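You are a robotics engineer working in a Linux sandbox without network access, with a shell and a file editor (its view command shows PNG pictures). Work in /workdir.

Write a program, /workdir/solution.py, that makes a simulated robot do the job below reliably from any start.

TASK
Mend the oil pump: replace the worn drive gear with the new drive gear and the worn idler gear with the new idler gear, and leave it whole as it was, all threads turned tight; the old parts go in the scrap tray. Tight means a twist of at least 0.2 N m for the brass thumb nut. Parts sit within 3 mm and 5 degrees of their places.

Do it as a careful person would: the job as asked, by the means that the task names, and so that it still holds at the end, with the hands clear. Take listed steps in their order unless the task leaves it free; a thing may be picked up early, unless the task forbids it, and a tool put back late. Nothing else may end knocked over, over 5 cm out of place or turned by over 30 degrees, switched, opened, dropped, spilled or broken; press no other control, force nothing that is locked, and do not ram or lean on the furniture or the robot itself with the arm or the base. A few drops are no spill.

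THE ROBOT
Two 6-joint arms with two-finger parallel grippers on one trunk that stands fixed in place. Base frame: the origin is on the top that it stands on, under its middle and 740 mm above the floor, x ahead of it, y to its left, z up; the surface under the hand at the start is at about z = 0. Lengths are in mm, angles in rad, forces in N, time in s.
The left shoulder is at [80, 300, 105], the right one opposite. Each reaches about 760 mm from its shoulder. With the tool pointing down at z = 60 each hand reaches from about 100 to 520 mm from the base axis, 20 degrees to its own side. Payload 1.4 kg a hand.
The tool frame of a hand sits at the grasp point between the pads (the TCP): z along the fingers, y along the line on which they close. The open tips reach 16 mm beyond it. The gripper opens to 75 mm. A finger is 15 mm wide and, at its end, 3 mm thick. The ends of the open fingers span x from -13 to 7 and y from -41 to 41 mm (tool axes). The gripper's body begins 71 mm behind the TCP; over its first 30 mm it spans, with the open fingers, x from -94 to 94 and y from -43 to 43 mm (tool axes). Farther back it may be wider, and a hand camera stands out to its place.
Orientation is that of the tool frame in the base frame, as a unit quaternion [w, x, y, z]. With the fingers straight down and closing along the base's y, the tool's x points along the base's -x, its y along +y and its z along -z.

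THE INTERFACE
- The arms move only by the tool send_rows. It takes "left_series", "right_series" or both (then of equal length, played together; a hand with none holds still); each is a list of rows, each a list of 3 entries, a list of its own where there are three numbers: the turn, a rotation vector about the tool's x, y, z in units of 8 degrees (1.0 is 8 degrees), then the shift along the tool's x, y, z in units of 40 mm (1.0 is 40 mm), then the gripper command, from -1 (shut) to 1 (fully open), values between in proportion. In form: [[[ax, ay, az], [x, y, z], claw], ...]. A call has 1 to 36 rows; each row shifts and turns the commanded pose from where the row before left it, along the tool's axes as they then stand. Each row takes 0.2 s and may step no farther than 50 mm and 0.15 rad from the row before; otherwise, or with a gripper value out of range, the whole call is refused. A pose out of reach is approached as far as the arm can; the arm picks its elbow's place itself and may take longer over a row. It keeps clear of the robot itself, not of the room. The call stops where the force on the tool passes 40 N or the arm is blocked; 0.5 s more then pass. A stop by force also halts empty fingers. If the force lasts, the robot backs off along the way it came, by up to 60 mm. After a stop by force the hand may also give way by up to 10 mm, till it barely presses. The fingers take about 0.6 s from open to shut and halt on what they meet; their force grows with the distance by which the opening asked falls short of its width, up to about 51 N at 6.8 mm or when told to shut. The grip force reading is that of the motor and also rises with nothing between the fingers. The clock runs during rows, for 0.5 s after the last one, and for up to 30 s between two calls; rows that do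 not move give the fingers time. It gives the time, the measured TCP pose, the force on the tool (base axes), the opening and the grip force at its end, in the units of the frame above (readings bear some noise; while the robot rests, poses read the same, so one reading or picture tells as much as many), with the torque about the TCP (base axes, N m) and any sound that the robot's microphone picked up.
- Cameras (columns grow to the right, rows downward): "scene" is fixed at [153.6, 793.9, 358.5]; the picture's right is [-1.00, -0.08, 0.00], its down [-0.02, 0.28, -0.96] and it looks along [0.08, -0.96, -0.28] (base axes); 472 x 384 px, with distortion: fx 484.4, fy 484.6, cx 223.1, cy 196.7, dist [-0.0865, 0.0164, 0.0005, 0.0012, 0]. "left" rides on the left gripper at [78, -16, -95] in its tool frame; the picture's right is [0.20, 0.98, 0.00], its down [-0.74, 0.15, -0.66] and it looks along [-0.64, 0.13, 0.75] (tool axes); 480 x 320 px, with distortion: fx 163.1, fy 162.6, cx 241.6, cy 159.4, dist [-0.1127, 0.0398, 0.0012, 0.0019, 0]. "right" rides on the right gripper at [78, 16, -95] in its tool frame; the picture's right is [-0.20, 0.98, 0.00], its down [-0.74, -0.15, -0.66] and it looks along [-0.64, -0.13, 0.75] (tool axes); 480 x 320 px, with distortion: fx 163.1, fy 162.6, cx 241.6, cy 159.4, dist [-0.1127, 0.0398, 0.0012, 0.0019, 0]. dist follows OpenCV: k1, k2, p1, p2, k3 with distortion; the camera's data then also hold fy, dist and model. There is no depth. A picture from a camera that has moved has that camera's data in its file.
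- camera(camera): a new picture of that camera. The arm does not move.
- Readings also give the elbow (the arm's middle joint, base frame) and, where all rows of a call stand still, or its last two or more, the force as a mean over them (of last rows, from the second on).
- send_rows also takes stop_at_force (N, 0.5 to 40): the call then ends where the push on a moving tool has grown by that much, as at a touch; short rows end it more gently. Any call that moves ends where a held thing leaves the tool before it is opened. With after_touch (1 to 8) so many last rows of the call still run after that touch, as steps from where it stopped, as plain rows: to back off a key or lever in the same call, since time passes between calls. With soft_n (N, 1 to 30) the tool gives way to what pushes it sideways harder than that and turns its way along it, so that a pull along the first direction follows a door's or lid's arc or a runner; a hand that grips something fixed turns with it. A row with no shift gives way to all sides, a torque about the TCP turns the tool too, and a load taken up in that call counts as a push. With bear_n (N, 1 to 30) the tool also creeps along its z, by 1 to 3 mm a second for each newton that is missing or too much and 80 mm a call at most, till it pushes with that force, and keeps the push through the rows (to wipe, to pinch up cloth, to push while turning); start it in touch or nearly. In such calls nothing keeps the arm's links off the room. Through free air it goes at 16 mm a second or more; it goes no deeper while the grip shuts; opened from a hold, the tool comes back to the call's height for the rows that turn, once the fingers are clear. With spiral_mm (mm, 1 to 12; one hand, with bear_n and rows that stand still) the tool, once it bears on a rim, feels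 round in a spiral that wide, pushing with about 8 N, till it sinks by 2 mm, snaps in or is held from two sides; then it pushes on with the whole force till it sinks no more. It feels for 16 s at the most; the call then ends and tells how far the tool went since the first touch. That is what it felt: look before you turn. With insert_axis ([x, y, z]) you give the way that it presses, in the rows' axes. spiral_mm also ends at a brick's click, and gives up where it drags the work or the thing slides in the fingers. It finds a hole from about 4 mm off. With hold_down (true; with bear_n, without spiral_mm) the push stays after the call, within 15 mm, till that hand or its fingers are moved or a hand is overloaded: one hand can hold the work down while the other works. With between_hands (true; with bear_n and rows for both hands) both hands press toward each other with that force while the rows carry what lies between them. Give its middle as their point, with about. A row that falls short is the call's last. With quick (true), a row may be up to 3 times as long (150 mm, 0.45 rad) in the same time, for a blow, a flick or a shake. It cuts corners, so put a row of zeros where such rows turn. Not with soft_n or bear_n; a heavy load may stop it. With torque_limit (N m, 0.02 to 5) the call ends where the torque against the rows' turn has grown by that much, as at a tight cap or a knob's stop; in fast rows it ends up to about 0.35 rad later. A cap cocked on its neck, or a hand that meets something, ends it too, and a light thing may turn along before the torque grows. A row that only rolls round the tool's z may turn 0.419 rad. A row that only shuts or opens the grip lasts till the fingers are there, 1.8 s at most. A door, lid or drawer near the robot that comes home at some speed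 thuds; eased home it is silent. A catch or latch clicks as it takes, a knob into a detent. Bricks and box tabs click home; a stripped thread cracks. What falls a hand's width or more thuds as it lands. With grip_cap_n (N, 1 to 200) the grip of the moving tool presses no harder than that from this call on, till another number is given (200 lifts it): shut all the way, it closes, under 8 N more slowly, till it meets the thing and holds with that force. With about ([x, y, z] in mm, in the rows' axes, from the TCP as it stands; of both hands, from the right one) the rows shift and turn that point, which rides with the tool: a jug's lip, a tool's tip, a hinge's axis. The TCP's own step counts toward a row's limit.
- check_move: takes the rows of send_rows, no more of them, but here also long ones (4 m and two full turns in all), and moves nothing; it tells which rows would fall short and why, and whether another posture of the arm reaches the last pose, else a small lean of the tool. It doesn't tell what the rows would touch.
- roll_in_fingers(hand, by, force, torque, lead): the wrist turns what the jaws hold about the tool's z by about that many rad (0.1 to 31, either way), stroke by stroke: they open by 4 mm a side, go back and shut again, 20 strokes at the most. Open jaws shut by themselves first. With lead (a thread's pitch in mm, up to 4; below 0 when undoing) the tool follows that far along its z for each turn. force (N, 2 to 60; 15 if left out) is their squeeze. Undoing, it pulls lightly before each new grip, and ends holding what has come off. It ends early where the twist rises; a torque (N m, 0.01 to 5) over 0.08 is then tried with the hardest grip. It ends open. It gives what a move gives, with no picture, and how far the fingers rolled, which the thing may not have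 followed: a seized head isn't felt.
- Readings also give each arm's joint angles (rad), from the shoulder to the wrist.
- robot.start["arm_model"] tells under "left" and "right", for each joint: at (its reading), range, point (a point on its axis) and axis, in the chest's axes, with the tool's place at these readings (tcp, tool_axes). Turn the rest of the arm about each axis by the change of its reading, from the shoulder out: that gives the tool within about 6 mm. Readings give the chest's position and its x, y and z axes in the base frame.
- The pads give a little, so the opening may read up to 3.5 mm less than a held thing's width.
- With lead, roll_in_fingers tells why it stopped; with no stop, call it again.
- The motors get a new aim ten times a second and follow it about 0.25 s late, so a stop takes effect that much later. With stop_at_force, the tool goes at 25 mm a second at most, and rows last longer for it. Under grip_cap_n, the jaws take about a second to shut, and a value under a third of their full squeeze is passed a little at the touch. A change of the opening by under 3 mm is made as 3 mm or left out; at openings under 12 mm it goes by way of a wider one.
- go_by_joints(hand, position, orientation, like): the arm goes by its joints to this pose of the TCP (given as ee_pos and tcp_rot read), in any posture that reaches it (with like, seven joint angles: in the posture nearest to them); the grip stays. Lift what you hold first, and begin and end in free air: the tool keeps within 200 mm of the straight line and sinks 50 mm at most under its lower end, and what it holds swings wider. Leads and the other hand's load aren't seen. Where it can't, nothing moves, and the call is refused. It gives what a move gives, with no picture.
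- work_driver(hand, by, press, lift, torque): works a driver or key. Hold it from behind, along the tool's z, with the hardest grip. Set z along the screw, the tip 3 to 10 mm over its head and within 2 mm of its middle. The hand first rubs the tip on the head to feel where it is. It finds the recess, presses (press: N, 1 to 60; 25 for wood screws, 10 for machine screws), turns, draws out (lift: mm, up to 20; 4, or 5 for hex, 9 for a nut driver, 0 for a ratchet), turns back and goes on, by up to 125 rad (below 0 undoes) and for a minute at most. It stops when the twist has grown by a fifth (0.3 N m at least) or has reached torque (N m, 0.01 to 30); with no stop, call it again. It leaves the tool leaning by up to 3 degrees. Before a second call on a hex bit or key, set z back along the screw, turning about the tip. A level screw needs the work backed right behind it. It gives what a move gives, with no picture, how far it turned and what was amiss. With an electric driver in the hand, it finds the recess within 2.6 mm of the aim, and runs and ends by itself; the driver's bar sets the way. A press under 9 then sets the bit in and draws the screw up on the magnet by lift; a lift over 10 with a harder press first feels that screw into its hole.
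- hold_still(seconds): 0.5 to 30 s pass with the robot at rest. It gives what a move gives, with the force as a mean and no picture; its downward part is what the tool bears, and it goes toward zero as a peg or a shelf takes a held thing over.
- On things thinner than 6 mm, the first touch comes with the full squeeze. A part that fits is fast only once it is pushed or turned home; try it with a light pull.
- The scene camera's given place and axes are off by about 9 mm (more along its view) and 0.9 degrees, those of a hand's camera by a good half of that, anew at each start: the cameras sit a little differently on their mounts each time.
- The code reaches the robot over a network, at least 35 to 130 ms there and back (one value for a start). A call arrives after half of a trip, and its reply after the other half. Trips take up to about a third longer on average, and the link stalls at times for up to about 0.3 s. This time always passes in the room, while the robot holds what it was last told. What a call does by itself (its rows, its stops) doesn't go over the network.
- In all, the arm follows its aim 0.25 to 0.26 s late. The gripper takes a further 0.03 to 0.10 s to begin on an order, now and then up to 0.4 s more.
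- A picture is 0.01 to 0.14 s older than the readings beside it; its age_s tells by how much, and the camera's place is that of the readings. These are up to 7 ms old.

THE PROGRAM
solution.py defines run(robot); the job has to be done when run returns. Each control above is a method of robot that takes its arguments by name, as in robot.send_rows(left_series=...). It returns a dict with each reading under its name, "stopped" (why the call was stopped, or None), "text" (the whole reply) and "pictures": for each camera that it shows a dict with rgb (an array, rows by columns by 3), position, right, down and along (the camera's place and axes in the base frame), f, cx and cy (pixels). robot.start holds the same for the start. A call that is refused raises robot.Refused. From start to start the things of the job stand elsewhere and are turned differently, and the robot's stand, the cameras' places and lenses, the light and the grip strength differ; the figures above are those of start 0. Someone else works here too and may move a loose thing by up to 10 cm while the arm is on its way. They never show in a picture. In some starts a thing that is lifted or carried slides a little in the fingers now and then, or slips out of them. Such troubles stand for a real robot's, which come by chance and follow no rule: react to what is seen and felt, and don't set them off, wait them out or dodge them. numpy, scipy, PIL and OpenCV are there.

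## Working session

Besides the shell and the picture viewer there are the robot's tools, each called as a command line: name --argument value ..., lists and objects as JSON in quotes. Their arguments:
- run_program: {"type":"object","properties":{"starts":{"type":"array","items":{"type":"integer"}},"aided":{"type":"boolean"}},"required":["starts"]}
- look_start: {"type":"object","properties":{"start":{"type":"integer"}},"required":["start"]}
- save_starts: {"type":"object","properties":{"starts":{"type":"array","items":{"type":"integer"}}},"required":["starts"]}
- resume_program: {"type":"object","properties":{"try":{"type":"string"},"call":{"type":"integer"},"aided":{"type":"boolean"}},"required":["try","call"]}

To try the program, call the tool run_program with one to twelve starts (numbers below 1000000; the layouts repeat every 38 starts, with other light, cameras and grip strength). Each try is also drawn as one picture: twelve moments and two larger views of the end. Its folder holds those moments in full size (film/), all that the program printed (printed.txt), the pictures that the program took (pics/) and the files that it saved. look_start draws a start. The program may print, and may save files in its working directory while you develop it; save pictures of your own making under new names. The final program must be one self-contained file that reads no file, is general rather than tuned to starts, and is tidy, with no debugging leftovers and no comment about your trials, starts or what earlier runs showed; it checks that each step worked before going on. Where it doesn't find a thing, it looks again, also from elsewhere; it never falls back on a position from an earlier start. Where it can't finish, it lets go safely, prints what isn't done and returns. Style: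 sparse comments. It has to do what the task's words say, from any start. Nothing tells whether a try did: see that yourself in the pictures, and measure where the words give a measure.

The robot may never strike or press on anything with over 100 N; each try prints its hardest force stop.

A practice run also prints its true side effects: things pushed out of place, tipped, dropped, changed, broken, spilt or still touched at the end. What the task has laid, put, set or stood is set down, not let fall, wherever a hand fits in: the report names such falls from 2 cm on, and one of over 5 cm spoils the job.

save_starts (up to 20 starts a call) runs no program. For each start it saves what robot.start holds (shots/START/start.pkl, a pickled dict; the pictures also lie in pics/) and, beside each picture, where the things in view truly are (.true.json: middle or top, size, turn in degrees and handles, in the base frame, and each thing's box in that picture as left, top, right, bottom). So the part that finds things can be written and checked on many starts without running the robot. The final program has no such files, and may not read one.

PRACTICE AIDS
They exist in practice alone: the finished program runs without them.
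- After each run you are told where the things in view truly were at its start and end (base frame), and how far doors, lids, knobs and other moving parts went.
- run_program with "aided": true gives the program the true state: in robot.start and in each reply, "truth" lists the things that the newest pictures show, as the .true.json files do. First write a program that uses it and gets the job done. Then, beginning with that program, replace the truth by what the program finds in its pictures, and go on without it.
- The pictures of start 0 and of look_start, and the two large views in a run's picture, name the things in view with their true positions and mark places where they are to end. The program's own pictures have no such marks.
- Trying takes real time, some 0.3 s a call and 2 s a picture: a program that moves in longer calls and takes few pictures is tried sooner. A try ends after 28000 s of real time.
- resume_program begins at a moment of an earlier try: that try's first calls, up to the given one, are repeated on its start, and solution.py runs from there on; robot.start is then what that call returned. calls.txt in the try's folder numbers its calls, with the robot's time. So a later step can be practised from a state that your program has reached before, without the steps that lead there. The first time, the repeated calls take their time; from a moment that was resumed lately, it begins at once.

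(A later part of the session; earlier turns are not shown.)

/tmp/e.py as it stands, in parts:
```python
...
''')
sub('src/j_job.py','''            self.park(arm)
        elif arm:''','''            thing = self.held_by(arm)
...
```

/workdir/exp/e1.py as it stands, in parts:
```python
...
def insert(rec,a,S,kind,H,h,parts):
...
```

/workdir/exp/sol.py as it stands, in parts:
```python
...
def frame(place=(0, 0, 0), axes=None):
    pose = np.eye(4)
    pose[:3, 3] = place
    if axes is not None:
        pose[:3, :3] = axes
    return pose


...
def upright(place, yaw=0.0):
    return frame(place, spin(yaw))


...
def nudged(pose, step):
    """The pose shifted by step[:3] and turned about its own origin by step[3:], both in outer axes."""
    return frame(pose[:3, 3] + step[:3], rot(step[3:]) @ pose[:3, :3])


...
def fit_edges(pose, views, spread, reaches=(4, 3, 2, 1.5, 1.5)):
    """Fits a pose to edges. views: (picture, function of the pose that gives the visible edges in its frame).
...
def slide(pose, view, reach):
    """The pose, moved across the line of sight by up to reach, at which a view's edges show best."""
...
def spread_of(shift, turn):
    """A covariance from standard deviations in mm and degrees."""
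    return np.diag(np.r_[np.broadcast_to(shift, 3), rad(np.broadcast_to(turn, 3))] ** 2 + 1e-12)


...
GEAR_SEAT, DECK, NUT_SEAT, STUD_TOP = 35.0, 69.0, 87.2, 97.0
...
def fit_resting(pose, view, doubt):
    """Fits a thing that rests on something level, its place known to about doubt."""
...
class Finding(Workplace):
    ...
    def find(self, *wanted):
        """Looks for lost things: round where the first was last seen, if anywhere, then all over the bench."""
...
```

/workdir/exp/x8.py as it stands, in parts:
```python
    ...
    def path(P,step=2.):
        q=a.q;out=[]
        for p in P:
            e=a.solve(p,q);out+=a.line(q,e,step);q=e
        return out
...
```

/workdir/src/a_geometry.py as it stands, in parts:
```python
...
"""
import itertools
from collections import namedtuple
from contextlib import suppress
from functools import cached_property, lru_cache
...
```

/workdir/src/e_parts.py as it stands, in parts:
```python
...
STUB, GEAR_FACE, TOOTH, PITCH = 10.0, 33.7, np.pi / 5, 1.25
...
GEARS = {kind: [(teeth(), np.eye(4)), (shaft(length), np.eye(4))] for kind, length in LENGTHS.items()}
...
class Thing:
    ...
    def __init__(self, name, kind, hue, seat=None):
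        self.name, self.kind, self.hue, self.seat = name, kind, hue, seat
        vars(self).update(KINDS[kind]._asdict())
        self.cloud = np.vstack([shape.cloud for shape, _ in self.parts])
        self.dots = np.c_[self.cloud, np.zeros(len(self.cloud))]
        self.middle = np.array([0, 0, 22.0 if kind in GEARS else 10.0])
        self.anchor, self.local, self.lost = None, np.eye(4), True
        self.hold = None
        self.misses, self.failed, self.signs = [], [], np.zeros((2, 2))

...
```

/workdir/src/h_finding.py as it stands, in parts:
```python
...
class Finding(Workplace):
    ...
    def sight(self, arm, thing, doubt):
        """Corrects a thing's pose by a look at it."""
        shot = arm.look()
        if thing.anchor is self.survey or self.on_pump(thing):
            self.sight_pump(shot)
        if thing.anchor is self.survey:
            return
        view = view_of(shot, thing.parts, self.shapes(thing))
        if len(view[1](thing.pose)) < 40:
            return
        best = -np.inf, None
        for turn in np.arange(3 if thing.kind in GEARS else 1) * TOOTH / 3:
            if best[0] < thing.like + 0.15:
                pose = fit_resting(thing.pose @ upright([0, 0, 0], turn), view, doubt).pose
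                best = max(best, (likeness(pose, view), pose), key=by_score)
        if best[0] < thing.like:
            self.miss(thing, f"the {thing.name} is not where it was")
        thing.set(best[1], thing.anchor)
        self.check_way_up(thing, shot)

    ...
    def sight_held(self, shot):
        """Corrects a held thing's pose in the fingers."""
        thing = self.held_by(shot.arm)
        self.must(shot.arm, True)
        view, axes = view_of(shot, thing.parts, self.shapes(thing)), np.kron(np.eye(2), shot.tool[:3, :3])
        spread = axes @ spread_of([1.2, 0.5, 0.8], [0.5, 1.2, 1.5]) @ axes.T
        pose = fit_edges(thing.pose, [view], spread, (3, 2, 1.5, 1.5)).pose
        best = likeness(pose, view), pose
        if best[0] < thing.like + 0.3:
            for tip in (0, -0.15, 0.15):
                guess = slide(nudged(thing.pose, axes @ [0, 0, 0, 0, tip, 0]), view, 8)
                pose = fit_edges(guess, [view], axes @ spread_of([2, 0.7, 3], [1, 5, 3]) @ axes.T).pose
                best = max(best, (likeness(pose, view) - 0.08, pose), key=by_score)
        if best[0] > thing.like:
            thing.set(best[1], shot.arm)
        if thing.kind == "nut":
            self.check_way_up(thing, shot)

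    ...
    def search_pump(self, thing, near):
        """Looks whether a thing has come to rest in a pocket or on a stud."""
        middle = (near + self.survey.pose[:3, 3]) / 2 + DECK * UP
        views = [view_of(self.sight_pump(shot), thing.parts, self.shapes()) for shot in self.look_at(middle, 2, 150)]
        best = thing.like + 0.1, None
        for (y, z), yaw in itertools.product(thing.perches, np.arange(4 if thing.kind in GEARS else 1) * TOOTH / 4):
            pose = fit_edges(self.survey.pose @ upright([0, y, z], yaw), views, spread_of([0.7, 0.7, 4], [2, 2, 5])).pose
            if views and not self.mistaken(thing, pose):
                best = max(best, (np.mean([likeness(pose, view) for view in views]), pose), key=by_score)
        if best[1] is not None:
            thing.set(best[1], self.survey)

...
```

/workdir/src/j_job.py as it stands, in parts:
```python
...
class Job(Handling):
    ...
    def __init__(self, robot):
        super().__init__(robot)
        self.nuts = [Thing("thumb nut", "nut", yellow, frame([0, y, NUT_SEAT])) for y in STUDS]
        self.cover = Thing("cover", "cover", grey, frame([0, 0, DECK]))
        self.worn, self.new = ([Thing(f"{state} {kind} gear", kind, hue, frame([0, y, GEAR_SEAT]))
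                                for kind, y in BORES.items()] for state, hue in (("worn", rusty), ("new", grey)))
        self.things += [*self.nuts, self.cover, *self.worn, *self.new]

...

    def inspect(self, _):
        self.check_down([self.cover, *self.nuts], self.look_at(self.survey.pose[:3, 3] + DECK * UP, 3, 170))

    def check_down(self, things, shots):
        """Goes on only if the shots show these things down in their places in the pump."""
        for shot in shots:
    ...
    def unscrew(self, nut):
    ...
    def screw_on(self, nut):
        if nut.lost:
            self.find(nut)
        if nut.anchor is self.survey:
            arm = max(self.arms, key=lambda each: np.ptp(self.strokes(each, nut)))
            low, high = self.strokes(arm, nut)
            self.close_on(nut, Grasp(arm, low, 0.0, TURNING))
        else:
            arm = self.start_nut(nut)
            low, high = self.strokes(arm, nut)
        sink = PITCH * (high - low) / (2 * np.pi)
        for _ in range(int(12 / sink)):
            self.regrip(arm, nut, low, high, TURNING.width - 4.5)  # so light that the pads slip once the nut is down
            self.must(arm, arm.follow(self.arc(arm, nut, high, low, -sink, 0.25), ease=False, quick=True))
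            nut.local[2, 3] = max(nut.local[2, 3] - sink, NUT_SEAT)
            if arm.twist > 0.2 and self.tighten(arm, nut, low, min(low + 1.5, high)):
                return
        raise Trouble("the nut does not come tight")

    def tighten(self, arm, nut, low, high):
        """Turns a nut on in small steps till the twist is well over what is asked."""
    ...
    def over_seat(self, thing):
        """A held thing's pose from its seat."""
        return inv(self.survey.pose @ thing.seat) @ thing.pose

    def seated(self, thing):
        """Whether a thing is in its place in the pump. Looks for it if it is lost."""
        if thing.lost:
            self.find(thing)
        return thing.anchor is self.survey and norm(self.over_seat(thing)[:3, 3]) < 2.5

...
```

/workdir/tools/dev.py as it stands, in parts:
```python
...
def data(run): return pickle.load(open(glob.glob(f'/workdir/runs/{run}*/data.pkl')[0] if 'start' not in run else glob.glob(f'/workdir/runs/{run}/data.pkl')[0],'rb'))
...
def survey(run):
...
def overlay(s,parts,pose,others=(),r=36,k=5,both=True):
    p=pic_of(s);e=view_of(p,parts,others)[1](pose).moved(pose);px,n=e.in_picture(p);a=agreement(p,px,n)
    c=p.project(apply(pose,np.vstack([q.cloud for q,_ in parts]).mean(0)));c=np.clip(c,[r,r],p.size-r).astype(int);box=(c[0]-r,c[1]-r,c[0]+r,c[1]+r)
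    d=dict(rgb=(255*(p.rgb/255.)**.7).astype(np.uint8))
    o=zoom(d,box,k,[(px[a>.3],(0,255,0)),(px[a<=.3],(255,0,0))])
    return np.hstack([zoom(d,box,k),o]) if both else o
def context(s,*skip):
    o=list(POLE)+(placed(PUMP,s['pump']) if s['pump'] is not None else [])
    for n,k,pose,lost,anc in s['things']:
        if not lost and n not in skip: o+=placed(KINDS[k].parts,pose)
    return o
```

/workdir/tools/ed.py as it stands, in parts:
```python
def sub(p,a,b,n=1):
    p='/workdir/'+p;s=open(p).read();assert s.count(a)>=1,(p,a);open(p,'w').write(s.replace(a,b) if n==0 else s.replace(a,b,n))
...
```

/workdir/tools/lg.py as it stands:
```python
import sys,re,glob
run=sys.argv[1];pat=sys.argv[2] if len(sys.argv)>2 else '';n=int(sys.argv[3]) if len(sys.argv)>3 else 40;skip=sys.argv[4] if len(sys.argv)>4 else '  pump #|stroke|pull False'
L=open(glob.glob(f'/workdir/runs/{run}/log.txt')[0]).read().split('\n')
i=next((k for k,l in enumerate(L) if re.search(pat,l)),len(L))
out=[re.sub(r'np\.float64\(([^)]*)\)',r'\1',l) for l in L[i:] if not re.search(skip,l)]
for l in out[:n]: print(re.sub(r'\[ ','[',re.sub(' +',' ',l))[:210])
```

```bash
cd /workdir && cat >> /tmp/e.py <<'E'
sub('src/a_geometry.py','import itertools\n','import itertools\nimport re\n')
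sub('src/j_job.py','''    def inspect(self, _):
''','''    def inspect(self, _):
        for nut in self.nuts:
            if not self.seated(nut):
                self.screw_on(nut)
''')
sub('src/j_job.py','''            self.find(nut)
        if nut.anchor is self.survey:
            arm = max''','''            self.find(nut)
        if nut.anchor is self.survey and self.over_seat(nut)[2, 3] < -3.5:  # only upside down does its rim sit so low
            nut.signs = np.array([[0, 2.0], [0, 2.0]])
            self.unscrew(nut)
        if nut.anchor is self.survey:
            arm = max''')
sub('src/j_job.py','''            if arm.twist > 0.2 and self.tighten(arm, nut, low, min(low + 1.5, high)):''','''            down = arm.twist > 0.13 or nut.local[2, 3] == NUT_SEAT
            if down and self.tighten(arm, nut, low, min(low + 1.5, high)):''')
E
python3 /tmp/e.py && python3 tools/build.py y && cat src/a_geometry.py | sed -n 1,40p; python3 tools/lg.py 041_start36 "STEP scrap" 70 "  pump #|strokes" | cut -c1-170
```

```text
"""Mends the oil pump: nuts and cover off, worn gears to the scrap tray, new gears in, cover and nuts on.

The arms are soft and their readings coarse, so every precise step is steered by fitting the edges
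of the parts' shapes to the hand cameras' pictures. Lengths are in mm, angles in rad.
"""
import itertools
import re
from collections import namedtuple
from contextlib import suppress
from functools import cached_property, lru_cache
from operator import itemgetter

import cv2
import numpy as np
from scipy.spatial.distance import cdist
from scipy.spatial.transform import Rotation

inv = np.linalg.inv
norm = np.linalg.norm
rad = np.radians
by_score = itemgetter(0)
UP = np.array([0.0, 0.0, 1.0])


class Trouble(Exception):
    """A step could not be done."""


class Missing(Trouble):
    """A thing is nowhere to be seen."""


# ---------------------------------------------------------------- poses

def rot(vector):
    return cv2.Rodrigues(np.asarray(vector, float))[0]


def rotvec(m):
    axis = np.array([m[2, 1] - m[1, 2], m[0, 2] - m[2, 0], m[1, 0] - m[0, 1]])
[196 444] STEP scrap the worn drive gear
[196 444] choose worn drive gear ('right', 1.57, 0.0, 11.0, 0, 0) 0.5s
[205 454] closed worn drive gear 11.0 [-0.7 -0. 0.5]
[207 457] held #49 0.16 0.17 0.12 0.11 [-1.8 -0. 53.2] d [0. 0. 0. 0. 0. 0.] at [223.2 -31.4 75.6 -0.1 -0. 1. ] w 11.0 T[221.0, -33.0] z76.0 y-90.0 t0
[210 466] sight #50 scrap tray 0.97 [218.1 -382.2 -11. 0.5 0.5 77.1] d [-6.6 -1.9 -0.4] T[221.0, -382.0] z0.0 y-104.0 t0
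[210 466] put right (array([193.9, -407.4, -6.6, 0. , -0. , -173.8]), 0)
[212 468] held #51 0.10 0.11 0.30 0.14 [-9.6 0.8 47.4] d [-7.8 0.8 -5.8 -0. -10.7 0.4] at [196.6 -414.8 35. -0.9 10.8 -173.9] w 11.0 T[195.0, -408.0] z33.0 y96.0 t2
[214 472] let go [193.4 -410.7 3.4 -0.4 0.7 -174.1] [-2.6 -4. 22.7]
[218 476] sight #52 worn drive gear -0.02 -0.01 0.00 [192.9 -410.2 5.3 -0.3 0.7 -174.2] d [0. 0. 0.] T[189.0, -439.0] z-7.0 y112.0 t58
[218 476] PRINT Trying to scrap the worn drive gear: the worn drive gear is not where it was
[241 524] judge #59 worn drive gear [192. -424. 4.] 1 0.4s spare -0.03 [0.07 0.29 0.17] [186. -440. 27.] tilt 1 [0.13 -0.28 -0.25 -0.34]
[241 524] judge #59 worn drive gear [192. -424. 4.] 12 10.3s spare 0.20 [0.46 0.56 0.51] [189. -428. 19.] tilt 56 [0.8 -0.73 -0.24 -0.39]
[241 524] FOUND [('worn drive gear', array([189., -428., 19.]), 56, 'Thing', 'T[189.0, -439.0] z-7.0 y112.0 t58')]
[241 524] STEP scrap the worn idler gear
[241 524] choose worn idler gear ('right', 1.57, 0.0, 11.0, 0, 0) 0.5s
[251 550] closed worn idler gear 10.8 [-0. -0.2 0.2]
[253 553] held #63 0.48 0.50 0.50 0.31 [-2.1 -0.2 53. ] d [-0.9 -0.1 0.1 -0.1 0. 0.2] at [224. -63.4 74.8 0.1 0.1 0.8] w 10.8 T[221.0, -65.0] z75.0 y-72.0 t0
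[255 560] sight #64 scrap tray 0.94 [221.4 -387.1 -9.9 0.7 0.6 77.3] d [3.3 -5. 1.1] T[221.0, -383.0] z0.0 y-104.0 t0
[255 560] put right (array([245.6, -361.8, -6.4, 0. , 0. , -153.4]), 0)
[257 563] held #65 0.70 [-2.4 -0.1 53.1] d [-0.3 0.1 0.1 0. -0.7 -0.2] at [246.3 -362.9 29.8 -0.5 0.9 -153.1] w 10.8 T[245.0, -362.0] z34.0 y134.0 t2
[259 566] let go [246.5 -362.6 -1.2 -0.4 0.2 -153.6] [-0.7 -2.2 15. ]
[263 571] sight #66 worn idler gear 0.65 [245.8 -362.2 -1.5 -0.2 0.4 -152.9] d [0.1 0.3 -0.7] T[245.0, -361.0] z4.0 y134.0 t0
[263 571] STEP fit the new drive gear
[263 571] choose new drive gear ('left', 0.39, 0.0, 11.0, 0, 0) 0.7s
[267 580] sight #67 new drive gear 0.42 [329.4 89.1 -2.5 0.2 1. 31.2] d [-0.7 3.6 -1.6] T[330.0, 86.0] z0.0 y-150.0 t0
[270 582] sight #68 new drive gear 0.51 [329.3 89.4 -4. 0.1 0.8 30.9] d [-0. 0.2 -1.5] T[330.0, 86.0] z0.0 y-150.0 t0
[272 584] sight #69 new drive gear 0.59 [329.2 89.6 -4.7 0.1 0.6 30.9] d [-0.1 0.2 -0.7] T[330.0, 86.0] z0.0 y-150.0 t0
[273 586] closed new drive gear 11.2 [0.7 0.4 1.2]
[275 588] held #70 0.55 [0.1 0.1 53.6] d [-0. 0.4 -0.3 -0.1 -0.1 0.1] at [329.7 89.8 28.6 0.4 0.4 30.7] w 11.2 T[330.0, 86.0] z32.0 y-150.0 t0
[275 588] sort False [array([1.32, -0.43, 0.01, -0.19]), array([-0.18, -0.13, 0.37, -0.06])]
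[277 595] held #71 0.49 [-0. 0.2 53.5] d [-0.1 0.1 -0.1 -0.1 -0.3 -0.3] at [224.4 -35. 112.7 -2.3 5. -89.2] w 11.2 T[220.0, -32.0] z112.0 y90.0 t6
[280 598] held #72 0.52 [-0. 0.2 53.4] d [0. -0. -0.1 -0.1 -0. -0.1] at [223.6 -37.1 82.6 -0.5 1.5 -89.2] w 11.2 T[221.0, -36.0] z84.0 y90.0 t2
[282 599] held #73 0.51 [0. 0.2 53.3] d [0. 0. -0.1 -0.1 -0.2 0. ] at [222.3 -38. 70.9 0. 5.9 -89.4] w 11.2 T[220.0, -34.0] z71.0 y90.0 t6
[286 605] press [0. -5.4 20.7 0. 6. -89.9] [1.3 -3. -0.6]
[287 607] press [1.5 -1.7 19.2 -0.1 6.8 -90.1] [0.3 -4.6 0.1]
[288 609] press [-1.4 0.7 14.1 0.4 0.7 -89.6] [-1.9 3.1 -3.3]
[289 611] press [-0.6 -1.1 -2.7 0. 0.7 -90. ] [-0.5 0.1 2. ]
[291 612] held #74 0.50 [-0.4 0.1 53.3] d [-0.4 -0.1 -0.1 -0.1 -0.6 0. ] at [222.8 -34.9 33.3 -0.1 1.5 -89. ] w 11.2 T[220.0, -34.0] z35.0 y91.0 t1
[291 612] let go [222.8 -34.9 33.3 -0.1 1.5 -89. ] [-0.4 0.9 -1.6]
[294 615] STEP fit the new idler gear
[294 615] choose new idler gear ('left', 5.89, 0.2, 11.0, 0, 0) 1.1s
[297 622] sight #75 new idler gear 0.58 [432. 232.4 -4.4 -0.3 0. 3.5] d [-0.2 1.7 -2.6] T[433.0, 229.0] z0.0 y-177.0 t0
[300 624] sight #76 new idler gear 0.64 [431.8 232.8 -4.9 -0.3 0. 3.6] d [-0.1 0.4 -0.4] T[433.0, 229.0] z0.0 y-177.0 t0
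[302 626] sight #77 new idler gear 0.57 [431.3 233. -5.1 -0.3 0. 3.6] d [-0.5 0.2 -0.2] T[433.0, 229.0] z0.0 y-177.0 t0
[303 628] closed new idler gear 11.0 [0. -0.7 0.5]
[305 630] held #78 0.65 [8. -0.2 52.3] d [-0. -0.3 0. 0.1 0.2 -0.4] at [429.2 234.8 28.7 0.5 0. 4.1] w 11.0 T[430.0, 230.0] z33.0 y-177.0 t1
[305 630] sort False [array([1.32, -0.43, 0.01, -0.19]), array([-0.36, 0.06, 0.65, -0.06])]
[307 635] held #79 0.60 [7.9 -0.2 52.3] d [-0.1 -0. 0. 0.2 -0.1 0. ] at [216.6 -64.3 115.6 0.5 -0.2 -72.1] w 11.0 T[213.0, -64.0] z116.0 y107.0 t1
[310 637] held #80 0.59 [8.2 -0.2 52.3] d [0.3 0. -0.1 0.1 0.3 0.2] at [222.3 -65.7 81.7 0. -0.8 -71.8] w 11.0 T[219.0, -66.0] z82.0 y107.0 t1
[312 639] held #81 0.56 [8.3 -0.2 52.3] d [0.2 -0.1 0. 0.1 0.3 -0.1] at [224.9 -62.3 71.6 0.3 -6. -71.1] w 11.0 T[222.0, -65.0] z70.0 y108.0 t6
[316 644] press [0. 4.5 23.2 -0.1 -5.8 -72.1] [1.6 -3.7 -0.1]
[317 646] press [-1.6 1. 22.3 0.3 -6.3 -71.8] [-0.9 4.7 -2.1]
[318 649] press [0.7 -0. 14.4 -0.1 -0.3 -72.4] [1. -3.9 -0.3]
[319 651] press [-0.9 -0.5 -0.6 -0.3 0.3 -72.4] [1.2 -3.4 2.3]
[321 651] held #82 0.49 0.49 0.43 0.57 [11.1 -0. 53.8] d [2.8 0.2 1.5 -0.1 7. -0.6] at [223.6 -64. 32.8 -1.4 -6.6 -71.1] w 10.8 T[219.0, -66.0] z35.0 y107.0 t1
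[321 651] let go [223.6 -64. 32.8 -1.4 -6.6 -71.1] [0.7 -1.1 -1.1]
[324 655] STEP put the cover on
[324 655] choose cover ('right', 0.0, 0.0, 54.0, 0, 0) 0.1s
[329 671] sight #83 cover 0.67 [99.7 -84.7 0.2 0. -0.7 -10.4] d [2.9 -0. 0.1] T[95.0, -86.0] z0.0 y-101.0 t0
[332 673] sight #84 cover 0.68 [98.4 -84.8 0.4 0. -0.8 -10.4] d [-1.2 -0.1 0.2] T[95.0, -86.0] z0.0 y-101.0 t0
[336 678] sight #85 cover 0.69 [97.8 -85.1 0.6 0. -0.9 -10.4] d [-0.6 -0.3 0.3] T[95.0, -86.0] z0.0 y-101.0 t0
[337 680] closed cover 53.6 [1.1 0.7 0.1]
[339 682] held #86 0.71 [-0.2 -0.1 18.5] d [-0.3 -0. -0.1 -0.1 -0. 0.1] at [99.3 -84.3 36. 0. -1.1 -10.3] w 53.6 T[96.0, -85.0] z35.0 y-101.0 t0
[341 685] held #87 0.70 [-0.1 -0.1 18.4] d [0.1 -0. -0.1 0. 0. 0.1] at [221.9 -48.1 123.5 -0.1 -0. 0.6] w 53.6 T[219.0, -48.0] z123.0 y-90.0 t0
[344 688] held #88 0.71 [-0.1 -0.1 18.3] d [0. 0. -0.1 -0. -0. 0. ] at [224.1 -47.7 112.2 -0.2 -0.2 0.9] w 53.6 T[221.0, -48.0] z112.0 y-90.0 t0
[350 696] press [0.8 1. 21.4 -0.3 -0.5 -0.1] [1.8 1.8 -0.1]
[351 699] press [0.2 1.2 -0.2 -0.3 -0.4 0.2] [-0.2 2. 8.8]
[352 700] let go [222.8 -49. 69.4 -0.2 -0.4 0.9] [-0.1 -1.7 -2. ]
[356 704] inspect 0.68 506 [0.5 0.4 0.3 0. 0. 0.3]
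[356 704] STEP screw a thumb nut tight
```

```bash
cd /workdir && cat > /tmp/v.py <<'E'
import sys;sys.path.insert(0,'/workdir/tools')
from dev import *
d=data('041_start36');S=d['shots']
ims=[]
for i,name in ((49,'worn drive gear'),(51,'worn drive gear'),(63,'worn idler gear'),(59,'worn drive gear')):
    t=[t for t in S[i]['things'] if t[0]==name][0]
    ims.append(overlay(S[i],GEARS[t[1]],t[2],context(S[i],name),r=55,k=3))
im=np.vstack([np.hstack(ims[k:k+2]) for k in (0,2)])
cv2.imwrite('/workdir/view/a.png',im[...,::-1])
E
python3 /tmp/v.py; for f in runs/03[7-9]*/log.txt runs/04*/log.txt; do grep -A1 "closed worn" $f | grep "held" | awk -v f=$f '{printf "%s ", $5}'; done
```

```text
0.15 0.63 0.08 0.52 0.12 0.55 0.11 0.61 0.17 0.18 0.39 0.08 0.09 0.07 0.14 0.56 0.58 0.60 0.16 0.62 0.16 0.45 0.25 0.66 0.15 0.58 0.19 0.53 0.18 0.41 0.12 0.33 0.65 0.27 0.08 0.22 0.08 0.56 0.58 0.53 0.15 0.62 0.16 0.59 0.06 0.58 0.20 0.59 0.12 0.61 0.11 0.45 0.55 0.16 0.48 
```

View /workdir/view/a.png

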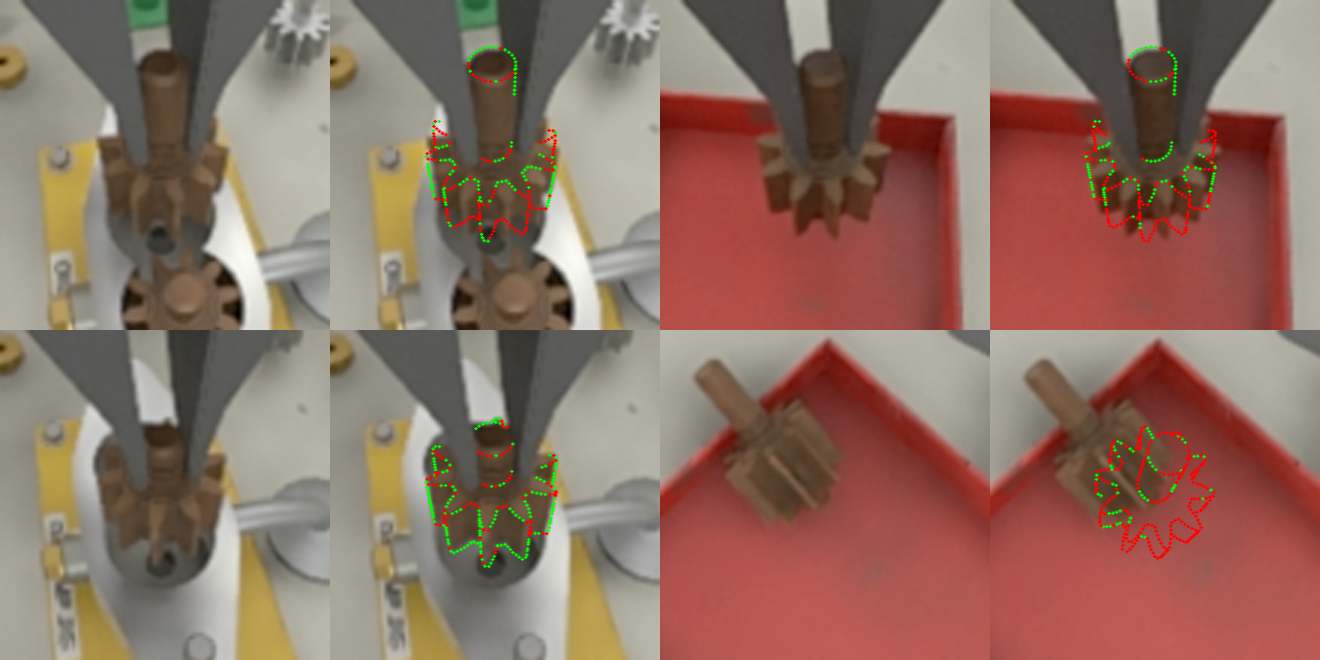

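```bash
cd /workdir && cat > /tmp/e.py <<'E'
import sys;sys.path.insert(0,'/workdir/tools')
from ed import *
sub('src/e_parts.py','''        self.middle = np.array([0, 0, 22.0 if kind in GEARS else 10.0])
''','''        self.middle = np.array([0, 0, 22.0 if kind in GEARS else 10.0])
        self.phases = [upright([0, 0, 0], k * TOOTH / 3) for k in ((0, 1, -1) if kind in GEARS else [0])]
''')
sub('src/h_finding.py','''        for turn in np.arange(3 if thing.kind in GEARS else 1) * TOOTH / 3:
            if best[0] < thing.like + 0.15:
                pose = fit_resting(thing.pose @ upright([0, 0, 0], turn), view, doubt).pose
''','''        for phase in thing.phases:
            if best[0] < thing.like + 0.15:
                pose = fit_resting(thing.pose @ phase, view, doubt).pose
''')
sub('src/h_finding.py','''            for tip in (0, -0.15, 0.15):
                guess = slide(nudged(thing.pose, axes @ [0, 0, 0, 0, tip, 0]), view, 8)
''','''            for tip, phase in itertools.product((0, -0.15, 0.15), thing.phases):
                guess = slide(nudged(thing.pose @ phase, axes @ [0, 0, 0, 0, tip, 0]), view, 8)
''')
sub('src/h_finding.py','''        for (y, z), yaw in itertools.product(thing.perches, np.arange(4 if thing.kind in GEARS else 1) * TOOTH / 4):
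            pose = fit_edges(self.survey.pose @ upright([0, y, z], yaw), views, spread_of([0.7, 0.7, 4], [2, 2, 5])).pose
''','''        for (y, z), phase in itertools.product(thing.perches, thing.phases):
            pose = fit_edges(self.survey.pose @ frame([0, y, z]) @ phase, views, spread_of([0.7, 0.7, 4], [2, 2, 6])).pose
''')
sub('src/j_job.py','''        self.things += [*self.nuts''','''        self.worn[0].seat = self.worn[0].seat @ upright([0, 0, 0], TOOTH / 2)
        self.things += [*self.nuts''')
E
python3 /tmp/e.py && python3 tools/build.py y && cat exp/y.py && cat solution.py && awk 'length>120{print FILENAME": "FNR}' src/*.py
```

```text
from dbg import *
@guarded
def run(rec): go(rec)
import sys
sys.path.insert(0,'/workdir/exp')
from dbg import *
@guarded
def run(rec): go(rec)
src/d_arm.py: 241
src/e_parts.py: 22
src/e_parts.py: 29
src/e_parts.py: 77
src/e_parts.py: 78
src/e_parts.py: 139
src/f_search.py: 203
src/g_shop.py: 181
src/h_finding.py: 166
src/j_job.py: 212
```

run_program --starts '[34,35,37,67,70,58,74]' --aided true

```text
start 34: the program ran to its end; ended at 1120 s after 556 calls; force stops 0; side effects: none; picture: runs/042_start34/film.png
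truly, at the start (base frame, mm): new drive gear middle [388.0, 155.0, 34.0], turned 160.0 degrees; new idler gear middle [236.0, 84.0, 25.0], turned -91.0 degrees; pump cover middle [220.0, -50.0, 79.0], turned -90.0 degrees; brass thumb nut middle [220.0, 12.0, 95.0], turned -90.0 degrees; brass thumb nut middle [220.0, -112.0, 95.0], turned -90.0 degrees; worn drive gear middle [220.0, -34.0, 69.0], turned -90.0 degrees; scrap tray top [366.0, -271.0, 4.0], turned -99.0 degrees; scrap tray middle [366.0, -271.0, 15.0], turned -99.0 degrees; leaflet middle [588.0, 23.0, 133.0], turned -91.0 degrees
truly, at the end (base frame, mm): new drive gear middle [220.0, -34.0, 69.0], turned 90.0 degrees; pump cover middle [220.0, -50.0, 79.0], turned -90.0 degrees; brass thumb nut middle [220.0, 12.0, 95.0], turned -13.0 degrees; brass thumb nut middle [220.0, -112.0, 95.0], turned 33.0 degrees; worn drive gear middle [346.0, -297.0, 38.0], turned -110.0 degrees; worn idler gear middle [389.0, -245.0, 29.0], turned -152.0 degrees; scrap tray top [366.0, -271.0, 4.0], turned -99.0 degrees; exhaust valve box middle [-40.0, -450.0, 14.0], turned -96.0 degrees; scrap tray middle [366.0, -271.0, 15.0], turned -99.0 degrees
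Trying to fit the new idler gear: the new idler gear is not where it was
Trying to screw a thumb nut tight: the thumb nut slipped out
The pump is mended.
sim 1119.7 calls 556 pics 123 cpu 66

start 35: the program ran to its end; ended at 909 s after 452 calls; force stops 0; side effects: none; picture: runs/042_start35/film.png
truly, at the start (base frame, mm): new drive gear middle [401.0, 237.0, 34.0], turned 155.0 degrees; new idler gear middle [356.0, 9.0, 25.0], turned -98.0 degrees; pump cover middle [270.0, -100.0, 79.0], turned -90.0 degrees; brass thumb nut middle [270.0, -38.0, 95.0], turned -90.0 degrees; brass thumb nut middle [270.0, -162.0, 95.0], turned -90.0 degrees; worn drive gear middle [270.0, -84.0, 69.0], turned -90.0 degrees; scrap tray top [269.0, -348.0, 4.0], turned -61.0 degrees; scrap tray middle [269.0, -348.0, 15.0], turned -61.0 degrees; leaflet middle [634.0, -25.0, 133.0], turned -87.0 degrees
truly, at the end (base frame, mm): new drive gear middle [270.0, -84.0, 69.0], turned 90.0 degrees; new idler gear middle [270.0, -116.0, 60.0], turned -36.0 degrees; pump cover middle [270.0, -101.0, 79.0], turned -90.0 degrees; brass thumb nut middle [270.0, -38.0, 95.0], turned -19.0 degrees; brass thumb nut middle [270.0, -162.0, 95.0], turned 4.0 degrees; worn drive gear middle [240.0, -332.0, 38.0], turned 147.0 degrees; worn idler gear middle [300.0, -370.0, 29.0], turned -89.0 degrees; scrap tray top [269.0, -347.0, 4.0], turned -61.0 degrees; scrap tray middle [269.0, -347.0, 15.0], turned -61.0 degrees; exhaust valve box middle [10.0, -500.0, 14.0], turned -96.0 degrees
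The pump is mended.
sim 908.8 calls 452 pics 98 cpu 45

start 37: the program ran to its end; ended at 1466 s after 652 calls; force stops 0; side effects: none; picture: runs/042_start37/film.png
truly, at the start (base frame, mm): new drive gear middle [368.0, 163.0, 18.0], turned -66.0 degrees; new idler gear middle [193.0, 118.0, 25.0], turned -93.0 degrees; pump cover middle [270.0, -100.0, 79.0], turned -90.0 degrees; brass thumb nut middle [270.0, -38.0, 95.0], turned -90.0 degrees; worn drive gear middle [270.0, -84.0, 69.0], turned -90.0 degrees; scrap tray top [261.0, -400.0, 4.0], turned -50.0 degrees; scrap tray middle [261.0, -400.0, 15.0], turned -50.0 degrees; leaflet middle [626.0, -39.0, 133.0], turned -89.0 degrees
truly, at the end (base frame, mm): new drive gear middle [270.0, -84.0, 69.0], turned 163.0 degrees; new idler gear middle [270.0, -116.0, 60.0], turned -73.0 degrees; pump cover middle [271.0, -100.0, 79.0], turned -90.0 degrees; brass thumb nut middle [270.0, -38.0, 95.0], turned 141.0 degrees; brass thumb nut middle [270.0, -162.0, 95.0], turned 27.0 degrees; worn drive gear middle [256.0, -369.0, 38.0], turned -176.0 degrees; worn idler gear middle [269.0, -438.0, 29.0], turned -60.0 degrees; scrap tray top [261.0, -400.0, 4.0], turned -50.0 degrees; scrap tray middle [261.0, -400.0, 15.0], turned -50.0 degrees; exhaust valve box middle [10.0, -500.0, 14.0], turned -96.0 degrees
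Trying to unscrew a thumb nut: the right arm was stopped: stopped in row 11 (right hand): the held thing left the tool; the commanded pose is now the measured one
The pump is mended.
sim 1466.4 calls 652 pics 152 cpu 164

start 67: the program ran to its end; ended at 874 s after 440 calls; force stops 0; side effects: none; picture: runs/042_start67/film.png
truly, at the start (base frame, mm): new drive gear middle [326.0, 13.0, 34.0], turned -105.0 degrees; new idler gear middle [124.0, -33.0, 25.0], turned 140.0 degrees; pump cover middle [220.0, 50.0, 79.0], turned -90.0 degrees; brass thumb nut middle [220.0, 112.0, 95.0], turned -90.0 degrees; brass thumb nut middle [220.0, -12.0, 95.0], turned -90.0 degrees; worn drive gear middle [220.0, 66.0, 69.0], turned -90.0 degrees; scrap tray middle [281.0, -210.0, 15.0], turned -92.0 degrees; leaflet middle [529.0, 171.0, 133.0], turned -73.0 degrees
truly, at the end (base frame, mm): new drive gear middle [220.0, 66.0, 69.0], turned -125.0 degrees; pump cover middle [220.0, 50.0, 79.0], turned -90.0 degrees; brass thumb nut middle [220.0, 112.0, 95.0], turned -52.0 degrees; brass thumb nut middle [220.0, -12.0, 95.0], turned -9.0 degrees; worn drive gear middle [263.0, -238.0, 38.0], turned -92.0 degrees; worn idler gear middle [300.0, -180.0, 29.0], turned 46.0 degrees; scrap tray top [281.0, -210.0, 4.0], turned -92.0 degrees; exhaust valve box middle [-40.0, -350.0, 14.0], turned -96.0 degrees; scrap tray middle [281.0, -210.0, 15.0], turned -92.0 degrees; leaflet middle [529.0, 171.0, 133.0], turned -73.0 degrees
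The pump is mended.
sim 874.5 calls 440 pics 95 cpu 33

start 70: the program ran to its end; ended at 1262 s after 482 calls; force stops 1, the hardest at 40 N; side effects: none; picture: runs/042_start70/film.png
truly, at the start (base frame, mm): new drive gear middle [158.0, 193.0, 34.0], turned 39.0 degrees; new idler gear middle [94.0, 11.0, 25.0], turned -41.0 degrees; pump cover middle [220.0, 0.0, 79.0], turned -90.0 degrees; brass thumb nut middle [220.0, 62.0, 95.0], turned -90.0 degrees; brass thumb nut middle [220.0, -62.0, 95.0], turned -90.0 degrees; worn drive gear middle [220.0, 16.0, 69.0], turned -90.0 degrees; scrap tray top [241.0, -330.0, 4.0], turned -105.0 degrees; scrap tray middle [241.0, -330.0, 15.0], turned -105.0 degrees; leaflet middle [527.0, -113.0, 133.0], turned -78.0 degrees
truly, at the end (base frame, mm): new drive gear middle [154.0, 316.0, 19.0], turned -99.0 degrees; new idler gear middle [94.0, 11.0, 25.0], turned -41.0 degrees; pump cover middle [377.0, 233.0, 9.0], turned -64.0 degrees; brass thumb nut middle [329.0, 130.0, 8.0], turned -71.0 degrees; brass thumb nut middle [218.0, -162.0, 8.0], turned -110.0 degrees; worn drive gear middle [221.0, -355.0, 38.0], turned -173.0 degrees; worn idler gear middle [269.0, -306.0, 29.0], turned -27.0 degrees; scrap tray top [241.0, -330.0, 4.0], turned -105.0 degrees; scrap tray middle [241.0, -330.0, 15.0], turned -105.0 degrees; exhaust valve box middle [-40.0, -400.0, 14.0], turned -96.0 degrees
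Trying to fit the new drive gear: the new drive gear slipped out
Trying to fit the new drive gear: the new drive gear is not where it was
Trying to fit the new drive gear: cannot reach the new drive gear
Trying to fit the new drive gear: cannot reach the new drive gear
Trying to fit the new drive gear: cannot reach the new drive gear
Trying to fit the new drive gear: cannot reach the new drive gear
Trying to fit the new drive gear: cannot reach the new drive gear
Trying to fit the new drive gear: cannot reach the new drive gear
Not done: fit the new drive gear; fit the new idler gear; put the cover on; screw a thumb nut tight; screw a thumb nut tight; see that the pump is whole
sim 1261.9 calls 482 pics 130 cpu 272

start 58: the program ran to its end; ended at 1058 s after 482 calls; force stops 0; side effects: none; picture: runs/042_start58/film.png
truly, at the start (base frame, mm): new drive gear middle [327.0, -13.0, 34.0], turned -94.0 degrees; new idler gear middle [126.0, 68.0, 25.0], turned 101.0 degrees; pump cover middle [270.0, -150.0, 79.0], turned -90.0 degrees; brass thumb nut middle [270.0, -88.0, 95.0], turned -90.0 degrees; brass thumb nut middle [270.0, -212.0, 95.0], turned -90.0 degrees; worn drive gear middle [270.0, -134.0, 69.0], turned -90.0 degrees; scrap tray top [300.0, -428.0, 4.0], turned -88.0 degrees; scrap tray middle [300.0, -428.0, 15.0], turned -88.0 degrees; leaflet middle [603.0, -182.0, 133.0], turned -95.0 degrees
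truly, at the end (base frame, mm): new drive gear middle [270.0, -134.0, 69.0], turned -54.0 degrees; new idler gear middle [270.0, -166.0, 60.0], turned 108.0 degrees; pump cover middle [271.0, -150.0, 79.0], turned -90.0 degrees; brass thumb nut middle [270.0, -88.0, 95.0], turned 77.0 degrees; brass thumb nut middle [270.0, -212.0, 95.0], turned 20.0 degrees; worn drive gear middle [281.0, -401.0, 38.0], turned 130.0 degrees; worn idler gear middle [320.0, -460.0, 29.0], turned -14.0 degrees; scrap tray top [300.0, -428.0, 4.0], turned -88.0 degrees; scrap tray middle [300.0, -428.0, 15.0], turned -88.0 degrees; exhaust valve box middle [10.0, -550.0, 14.0], turned -96.0 degrees
The pump is mended.
sim 1057.8 calls 482 pics 109 cpu 98

start 74: the program ran to its end; ended at 1780 s after 765 calls; force stops 0; side effects: none; picture: runs/042_start74/film.png
truly, at the start (base frame, mm): new drive gear middle [330.0, 86.0, 34.0], turned -150.0 degrees; new idler gear middle [433.0, 229.0, 25.0], turned -177.0 degrees; pump cover middle [220.0, -50.0, 79.0], turned -90.0 degrees; brass thumb nut middle [220.0, 12.0, 95.0], turned -90.0 degrees; brass thumb nut middle [220.0, -112.0, 95.0], turned -90.0 degrees; worn drive gear middle [220.0, -34.0, 69.0], turned -90.0 degrees; scrap tray top [221.0, -382.0, 4.0], turned -104.0 degrees; scrap tray middle [221.0, -382.0, 15.0], turned -104.0 degrees; leaflet middle [450.0, -173.0, 133.0], turned -91.0 degrees; exhaust valve box middle [-40.0, -450.0, 14.0], turned -96.0 degrees
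truly, at the end (base frame, mm): new drive gear middle [220.0, -34.0, 69.0], turned -162.0 degrees; pump cover middle [220.0, -49.0, 79.0], turned -90.0 degrees; brass thumb nut middle [220.0, 12.0, 95.0], turned -9.0 degrees; brass thumb nut middle [220.0, -112.0, 95.0], turned -25.0 degrees; worn drive gear middle [196.0, -409.0, 38.0], turned 118.0 degrees; worn idler gear middle [246.0, -363.0, 29.0], turned 133.0 degrees; scrap tray top [221.0, -382.0, 4.0], turned -104.0 degrees; scrap tray middle [221.0, -382.0, 15.0], turned -104.0 degrees; exhaust valve box middle [-40.0, -450.0, 14.0], turned -96.0 degrees; leaflet middle [450.0, -173.0, 133.0], turned -91.0 degrees
Trying to fit the new idler gear: the new idler gear is not where it was
Trying to screw a thumb nut tight: the left arm was stopped: stopped in row 15 (left hand): the held thing left the tool; the commanded pose is now the measured one
The pump is mended.
sim 1779.8 calls 765 pics 190 cpu 280
```

```bash
cd /workdir; python3 tools/lg.py 042_start70 "STEP fit the new drive" 70 "  pump #|strokes" | cut -c1-200
```

```text
[238 538] STEP fit the new drive gear
[238 538] choose new drive gear ('left', 4.32, 0.0, 11.0, 0, 0) 0.6s
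[242 550] sight #60 new drive gear 0.39 [151.5 194.5 -5.3 1.1 1.6 4.8] d [2.2 0.9 -2.3] T[158.0, 193.0] z0.0 y39.0 t0
[245 553] sight #61 new drive gear 0.43 [151.4 195.3 -3.9 0.8 1.5 5.2] d [-0.2 0.8 1.4] T[158.0, 193.0] z0.0 y39.0 t0
[247 555] sight #62 new drive gear 0.46 [150.9 195.3 -4.2 0.6 1.5 4.9] d [-0.4 -0. -0.3] T[158.0, 193.0] z0.0 y39.0 t0
[248 556] closed new drive gear 10.8 [0.1 0.1 0.3]
[250 558] held #63 0.22 0.41 0.17 0.16 [-2. 0.3 52.9] d [0.2 0.1 -0.1 0.1 0.4 -0.4] at [151.8 195.4 31.3 0.5 1.4 5.3] w 10.8 T[158.0, 193.0] z35.0 y39.0 t0
[250 558] sort False [array([1.15, -0.59, -0.02, -0.16]), array([-0.34, -0.29, -0. , -0.13])]
[252 563] STOP left [197.7 79.4 176.5 0.5 -1. -53.3] [-0.7 0.8 -1.7] [-0.01, -0.03, -0.03] left joints allow a turn about the tool's z of: [1.745, -2.443] | heard: thud | stopped in row 10 (left hand)
[253 564] PRINT Trying to fit the new drive gear: the new drive gear slipped out
[261 575] search_pump #65 new drive gear lost 0.11 T[146.0, 270.0] z-3.0 y-103.0 t90
[282 620] judge #72 new drive gear [220. -4. 69.] 1 0.5s spare -0.19 [0.21 0.06 0.09] [221. -7. 80.] tilt 4 [-0.46 -0.33 -0.42 -0.37]
[282 620] judge #72 new drive gear [220. -4. 69.] 12 13.1s spare -0.32 [0.18 0.19 0.25] [220. 23. 64.] tilt 59 [-0.4 -0.16 -0.22 -0.17]
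[291 649] judge #75 new drive gear [220. 72. 69.] 1 0.5s spare -0.14 [0.13 0.07 0.06] [222. 69. 62.] tilt 4 [-0.05 -0.09 -0.03 -0.04]
[291 649] judge #75 new drive gear [220. 72. 69.] 12 13.7s spare -0.27 [0.16 0.21 0.12] [219. 61. 67.] tilt 58 [-0.16 -0.66 -0.28 -0.18]
[301 684] judge #78 new drive gear [212. -52. 69.] 1 0.5s spare -0.18 [0.1 0.11 0.06] [213. -64. 65.] tilt 2 [-0.24 -0.41 -0.19 -0.19]
[301 684] judge #78 new drive gear [212. -52. 69.] 12 12.5s spare -0.33 [0.29 0.19 0.05] [198. -53. 64.] tilt 48 [-0.32 -0.45 -0.24 -0.3 ]
[321 743] judge #84 new drive gear [152. 272. 0.] 1 0.5s spare -0.21 [0.04 0.15 0.07] [127. 275. 16.] tilt 1 [-0.28 -0.19 -0.24 -0.19]
[321 743] judge #84 new drive gear [152. 272. 0.] 12 11.8s spare 0.18 [0.42 0.53 0.53] [144. 271. 17.] tilt 90 [0.72 -0.55 -0.01 -0.29]
[321 743] FOUND [('new drive gear', array([144., 271., 17.]), 90, 'NoneType', 'T[146.0, 270.0] z-3.0 y-103.0 t90')]
[321 743] choose new drive gear None 2.7s
[321 743] choose new drive gear ('right', 0.0, -0.6, 37.0, -0.35, 0) 3.9s
[326 775] sight #85 new drive gear 0.44 [171.3 269.3 22.2 -55.7 13.3 176.2] d [5.3 3.3 5.4] T[146.0, 270.0] z-3.0 y-103.0 t90
[329 778] sight #86 new drive gear 0.40 [170.4 269.1 21.8 -55.9 12.8 174.5] d [-0.9 -0.1 -0.4] T[146.0, 270.0] z-3.0 y-103.0 t90
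[337 792] STOP right [161.2 285.6 62.7 -25.3 28.9 -91.7] [0.1 -1.3 -0.4] [-0.06, -0.02, 0.03] the tool's z of: [0.0, 0.0] | stops so far: 1, the hardest at 40 N | stopped in row 6 (right hand): the fo
[340 796] sight #87 new drive gear 0.05 -0.03 -0.03 [170.4 269.1 21.8 -55.9 12.8 174.5] d [0. 0. 0.] T[154.0, 316.0] z-7.0 y-99.0 t90
[340 796] PRINT Trying to fit the new drive gear: the new drive gear is not where it was
[364 862] judge #94 new drive gear [160. 316. 0.] 1 0.4s spare -0.23 [-0.06 0.13 0.18] [169. 314. 24.] tilt 1 [-0.11 0.04 -0.03 0.04]
[364 862] judge #94 new drive gear [160. 316. 0.] 12 13.5s spare 0.20 [0.49 0.47 0.58] [151. 316. 14.] tilt 88 [0.58 -0.58 0. -0.25]
[364 862] FOUND [('new drive gear', array([151., 316., 14.]), 88, 'NoneType', 'T[154.0, 316.0] z-7.0 y-99.0 t90')]
[364 862] choose new drive gear None 3.1s
[364 862] choose new drive gear None 4.3s
[364 862] choose new drive gear None 4.4s
[364 862] PRINT Trying to fit the new drive gear: cannot reach the new drive gear
[387 934] judge #101 new drive gear [156. 316. 0.] 1 0.5s spare -0.13 [0.04 0.18 0.03] [135. 317. 25.] tilt 3 [-0.11 -0.14 -0.17 -0.14]
[387 934] judge #101 new drive gear [156. 316. 0.] 12 12.0s spare 0.19 [0.46 0.55 0.5 ] [151. 316. 22.] tilt 88 [0.61 -0.57 0.03 -0.33]
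[387 934] FOUND [('new drive gear', array([151., 316., 22.]), 88, 'NoneType', 'T[154.0, 316.0] z-7.0 y-99.0 t90')]
[387 934] choose new drive gear None 2.7s
[387 934] choose new drive gear None 4.1s
[387 934] choose new drive gear None 4.3s
[387 934] PRINT Trying to fit the new drive gear: cannot reach the new drive gear
[410 1009] judge #108 new drive gear [156. 316. 0.] 1 0.4s spare -0.19 [-0.01 0.11 0.03] [165. 315. 21.] tilt 0 [-0.29 -0.27 -0.26 -0.27]
[410 1009] judge #108 new drive gear [156. 316. 0.] 12 11.8s spare 0.17 [0.49 0.4 0.56] [151. 316. 16.] tilt 89 [0.55 -0.6 -0.11 -0.34]
[410 1009] FOUND [('new drive gear', array([151., 316., 16.]), 89, 'NoneType', 'T[154.0, 316.0] z-7.0 y-99.0 t90')]
[410 1009] choose new drive gear None 2.7s
[410 1009] choose new drive gear None 4.1s
[410 1009] choose new drive gear None 4.0s
[410 1009] PRINT Trying to fit the new drive gear: cannot reach the new drive gear
[433 1085] judge #115 new drive gear [156. 316. 0.] 1 0.4s spare -0.08 [0.15 0.15 0.09] [134. 317. 17.] tilt 2 [-0.12 -0.25 -0.23 -0.25]
[433 1085] judge #115 new drive gear [156. 316. 0.] 12 11.0s spare 0.19 [0.47 0.51 0.53] [151. 316. 19.] tilt 88 [0.67 -0.41 0.03 -0.19]
[433 1085] FOUND [('new drive gear', array([151., 316., 19.]), 88, 'NoneType', 'T[154.0, 316.0] z-7.0 y-99.0 t90')]
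[433 1085] choose new drive gear None 2.7s
[433 1085] choose new drive gear None 3.9s
[433 1085] choose new drive gear None 3.9s
[433 1085] PRINT Trying to fit the new drive gear: cannot reach the new drive gear
[456 1158] judge #122 new drive gear [156. 316. 0.] 1 0.4s spare -0.10 [0.12 0.12 0.09] [131. 316. 25.] tilt 2 [-0.21 -0.28 -0.29 -0.28]
[456 1158] judge #122 new drive gear [156. 316. 0.] 12 10.7s spare 0.19 [0.49 0.49 0.51] [151. 316. 19.] tilt 89 [0.61 -0.5 -0.02 -0.27]
[456 1158] FOUND [('new drive gear', array([151., 316., 19.]), 89, 'NoneType', 'T[154.0, 316.0] z-7.0 y-99.0 t90')]
[456 1158] choose new drive gear None 2.7s
[456 1158] choose new drive gear None 4.2s
[456 1158] choose new drive gear None 4.4s
[456 1158] PRINT Trying to fit the new drive gear: cannot reach the new drive gear
[479 1234] judge #129 new drive gear [156. 316. 0.] 1 0.6s spare -0.15 [0.11 0.05 0.01] [144. 317. 20.] tilt 2 [-0.33 -0.36 -0.34 -0.36]
[479 1234] judge #129 new drive gear [156. 316. 0.] 12 11.7s spare 0.17 [0.41 0.52 0.5 ] [151. 315. 15.] tilt 91 [0.67 -0.56 -0.08 -0.28]
[479 1234] FOUND [('new drive gear', array([151., 315., 15.]), 91, 'NoneType', 'T[154.0, 316.0] z-7.0 y-99.0 t90')]
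[479 1234] choose new drive gear None 2.8s
[479 1234] choose new drive gear None 3.9s
[479 1234] choose new drive gear None 4.0s
[479 1234] PRINT Trying to fit the new drive gear: cannot reach the new drive gear
[479 1234] STEP clear the hands
```

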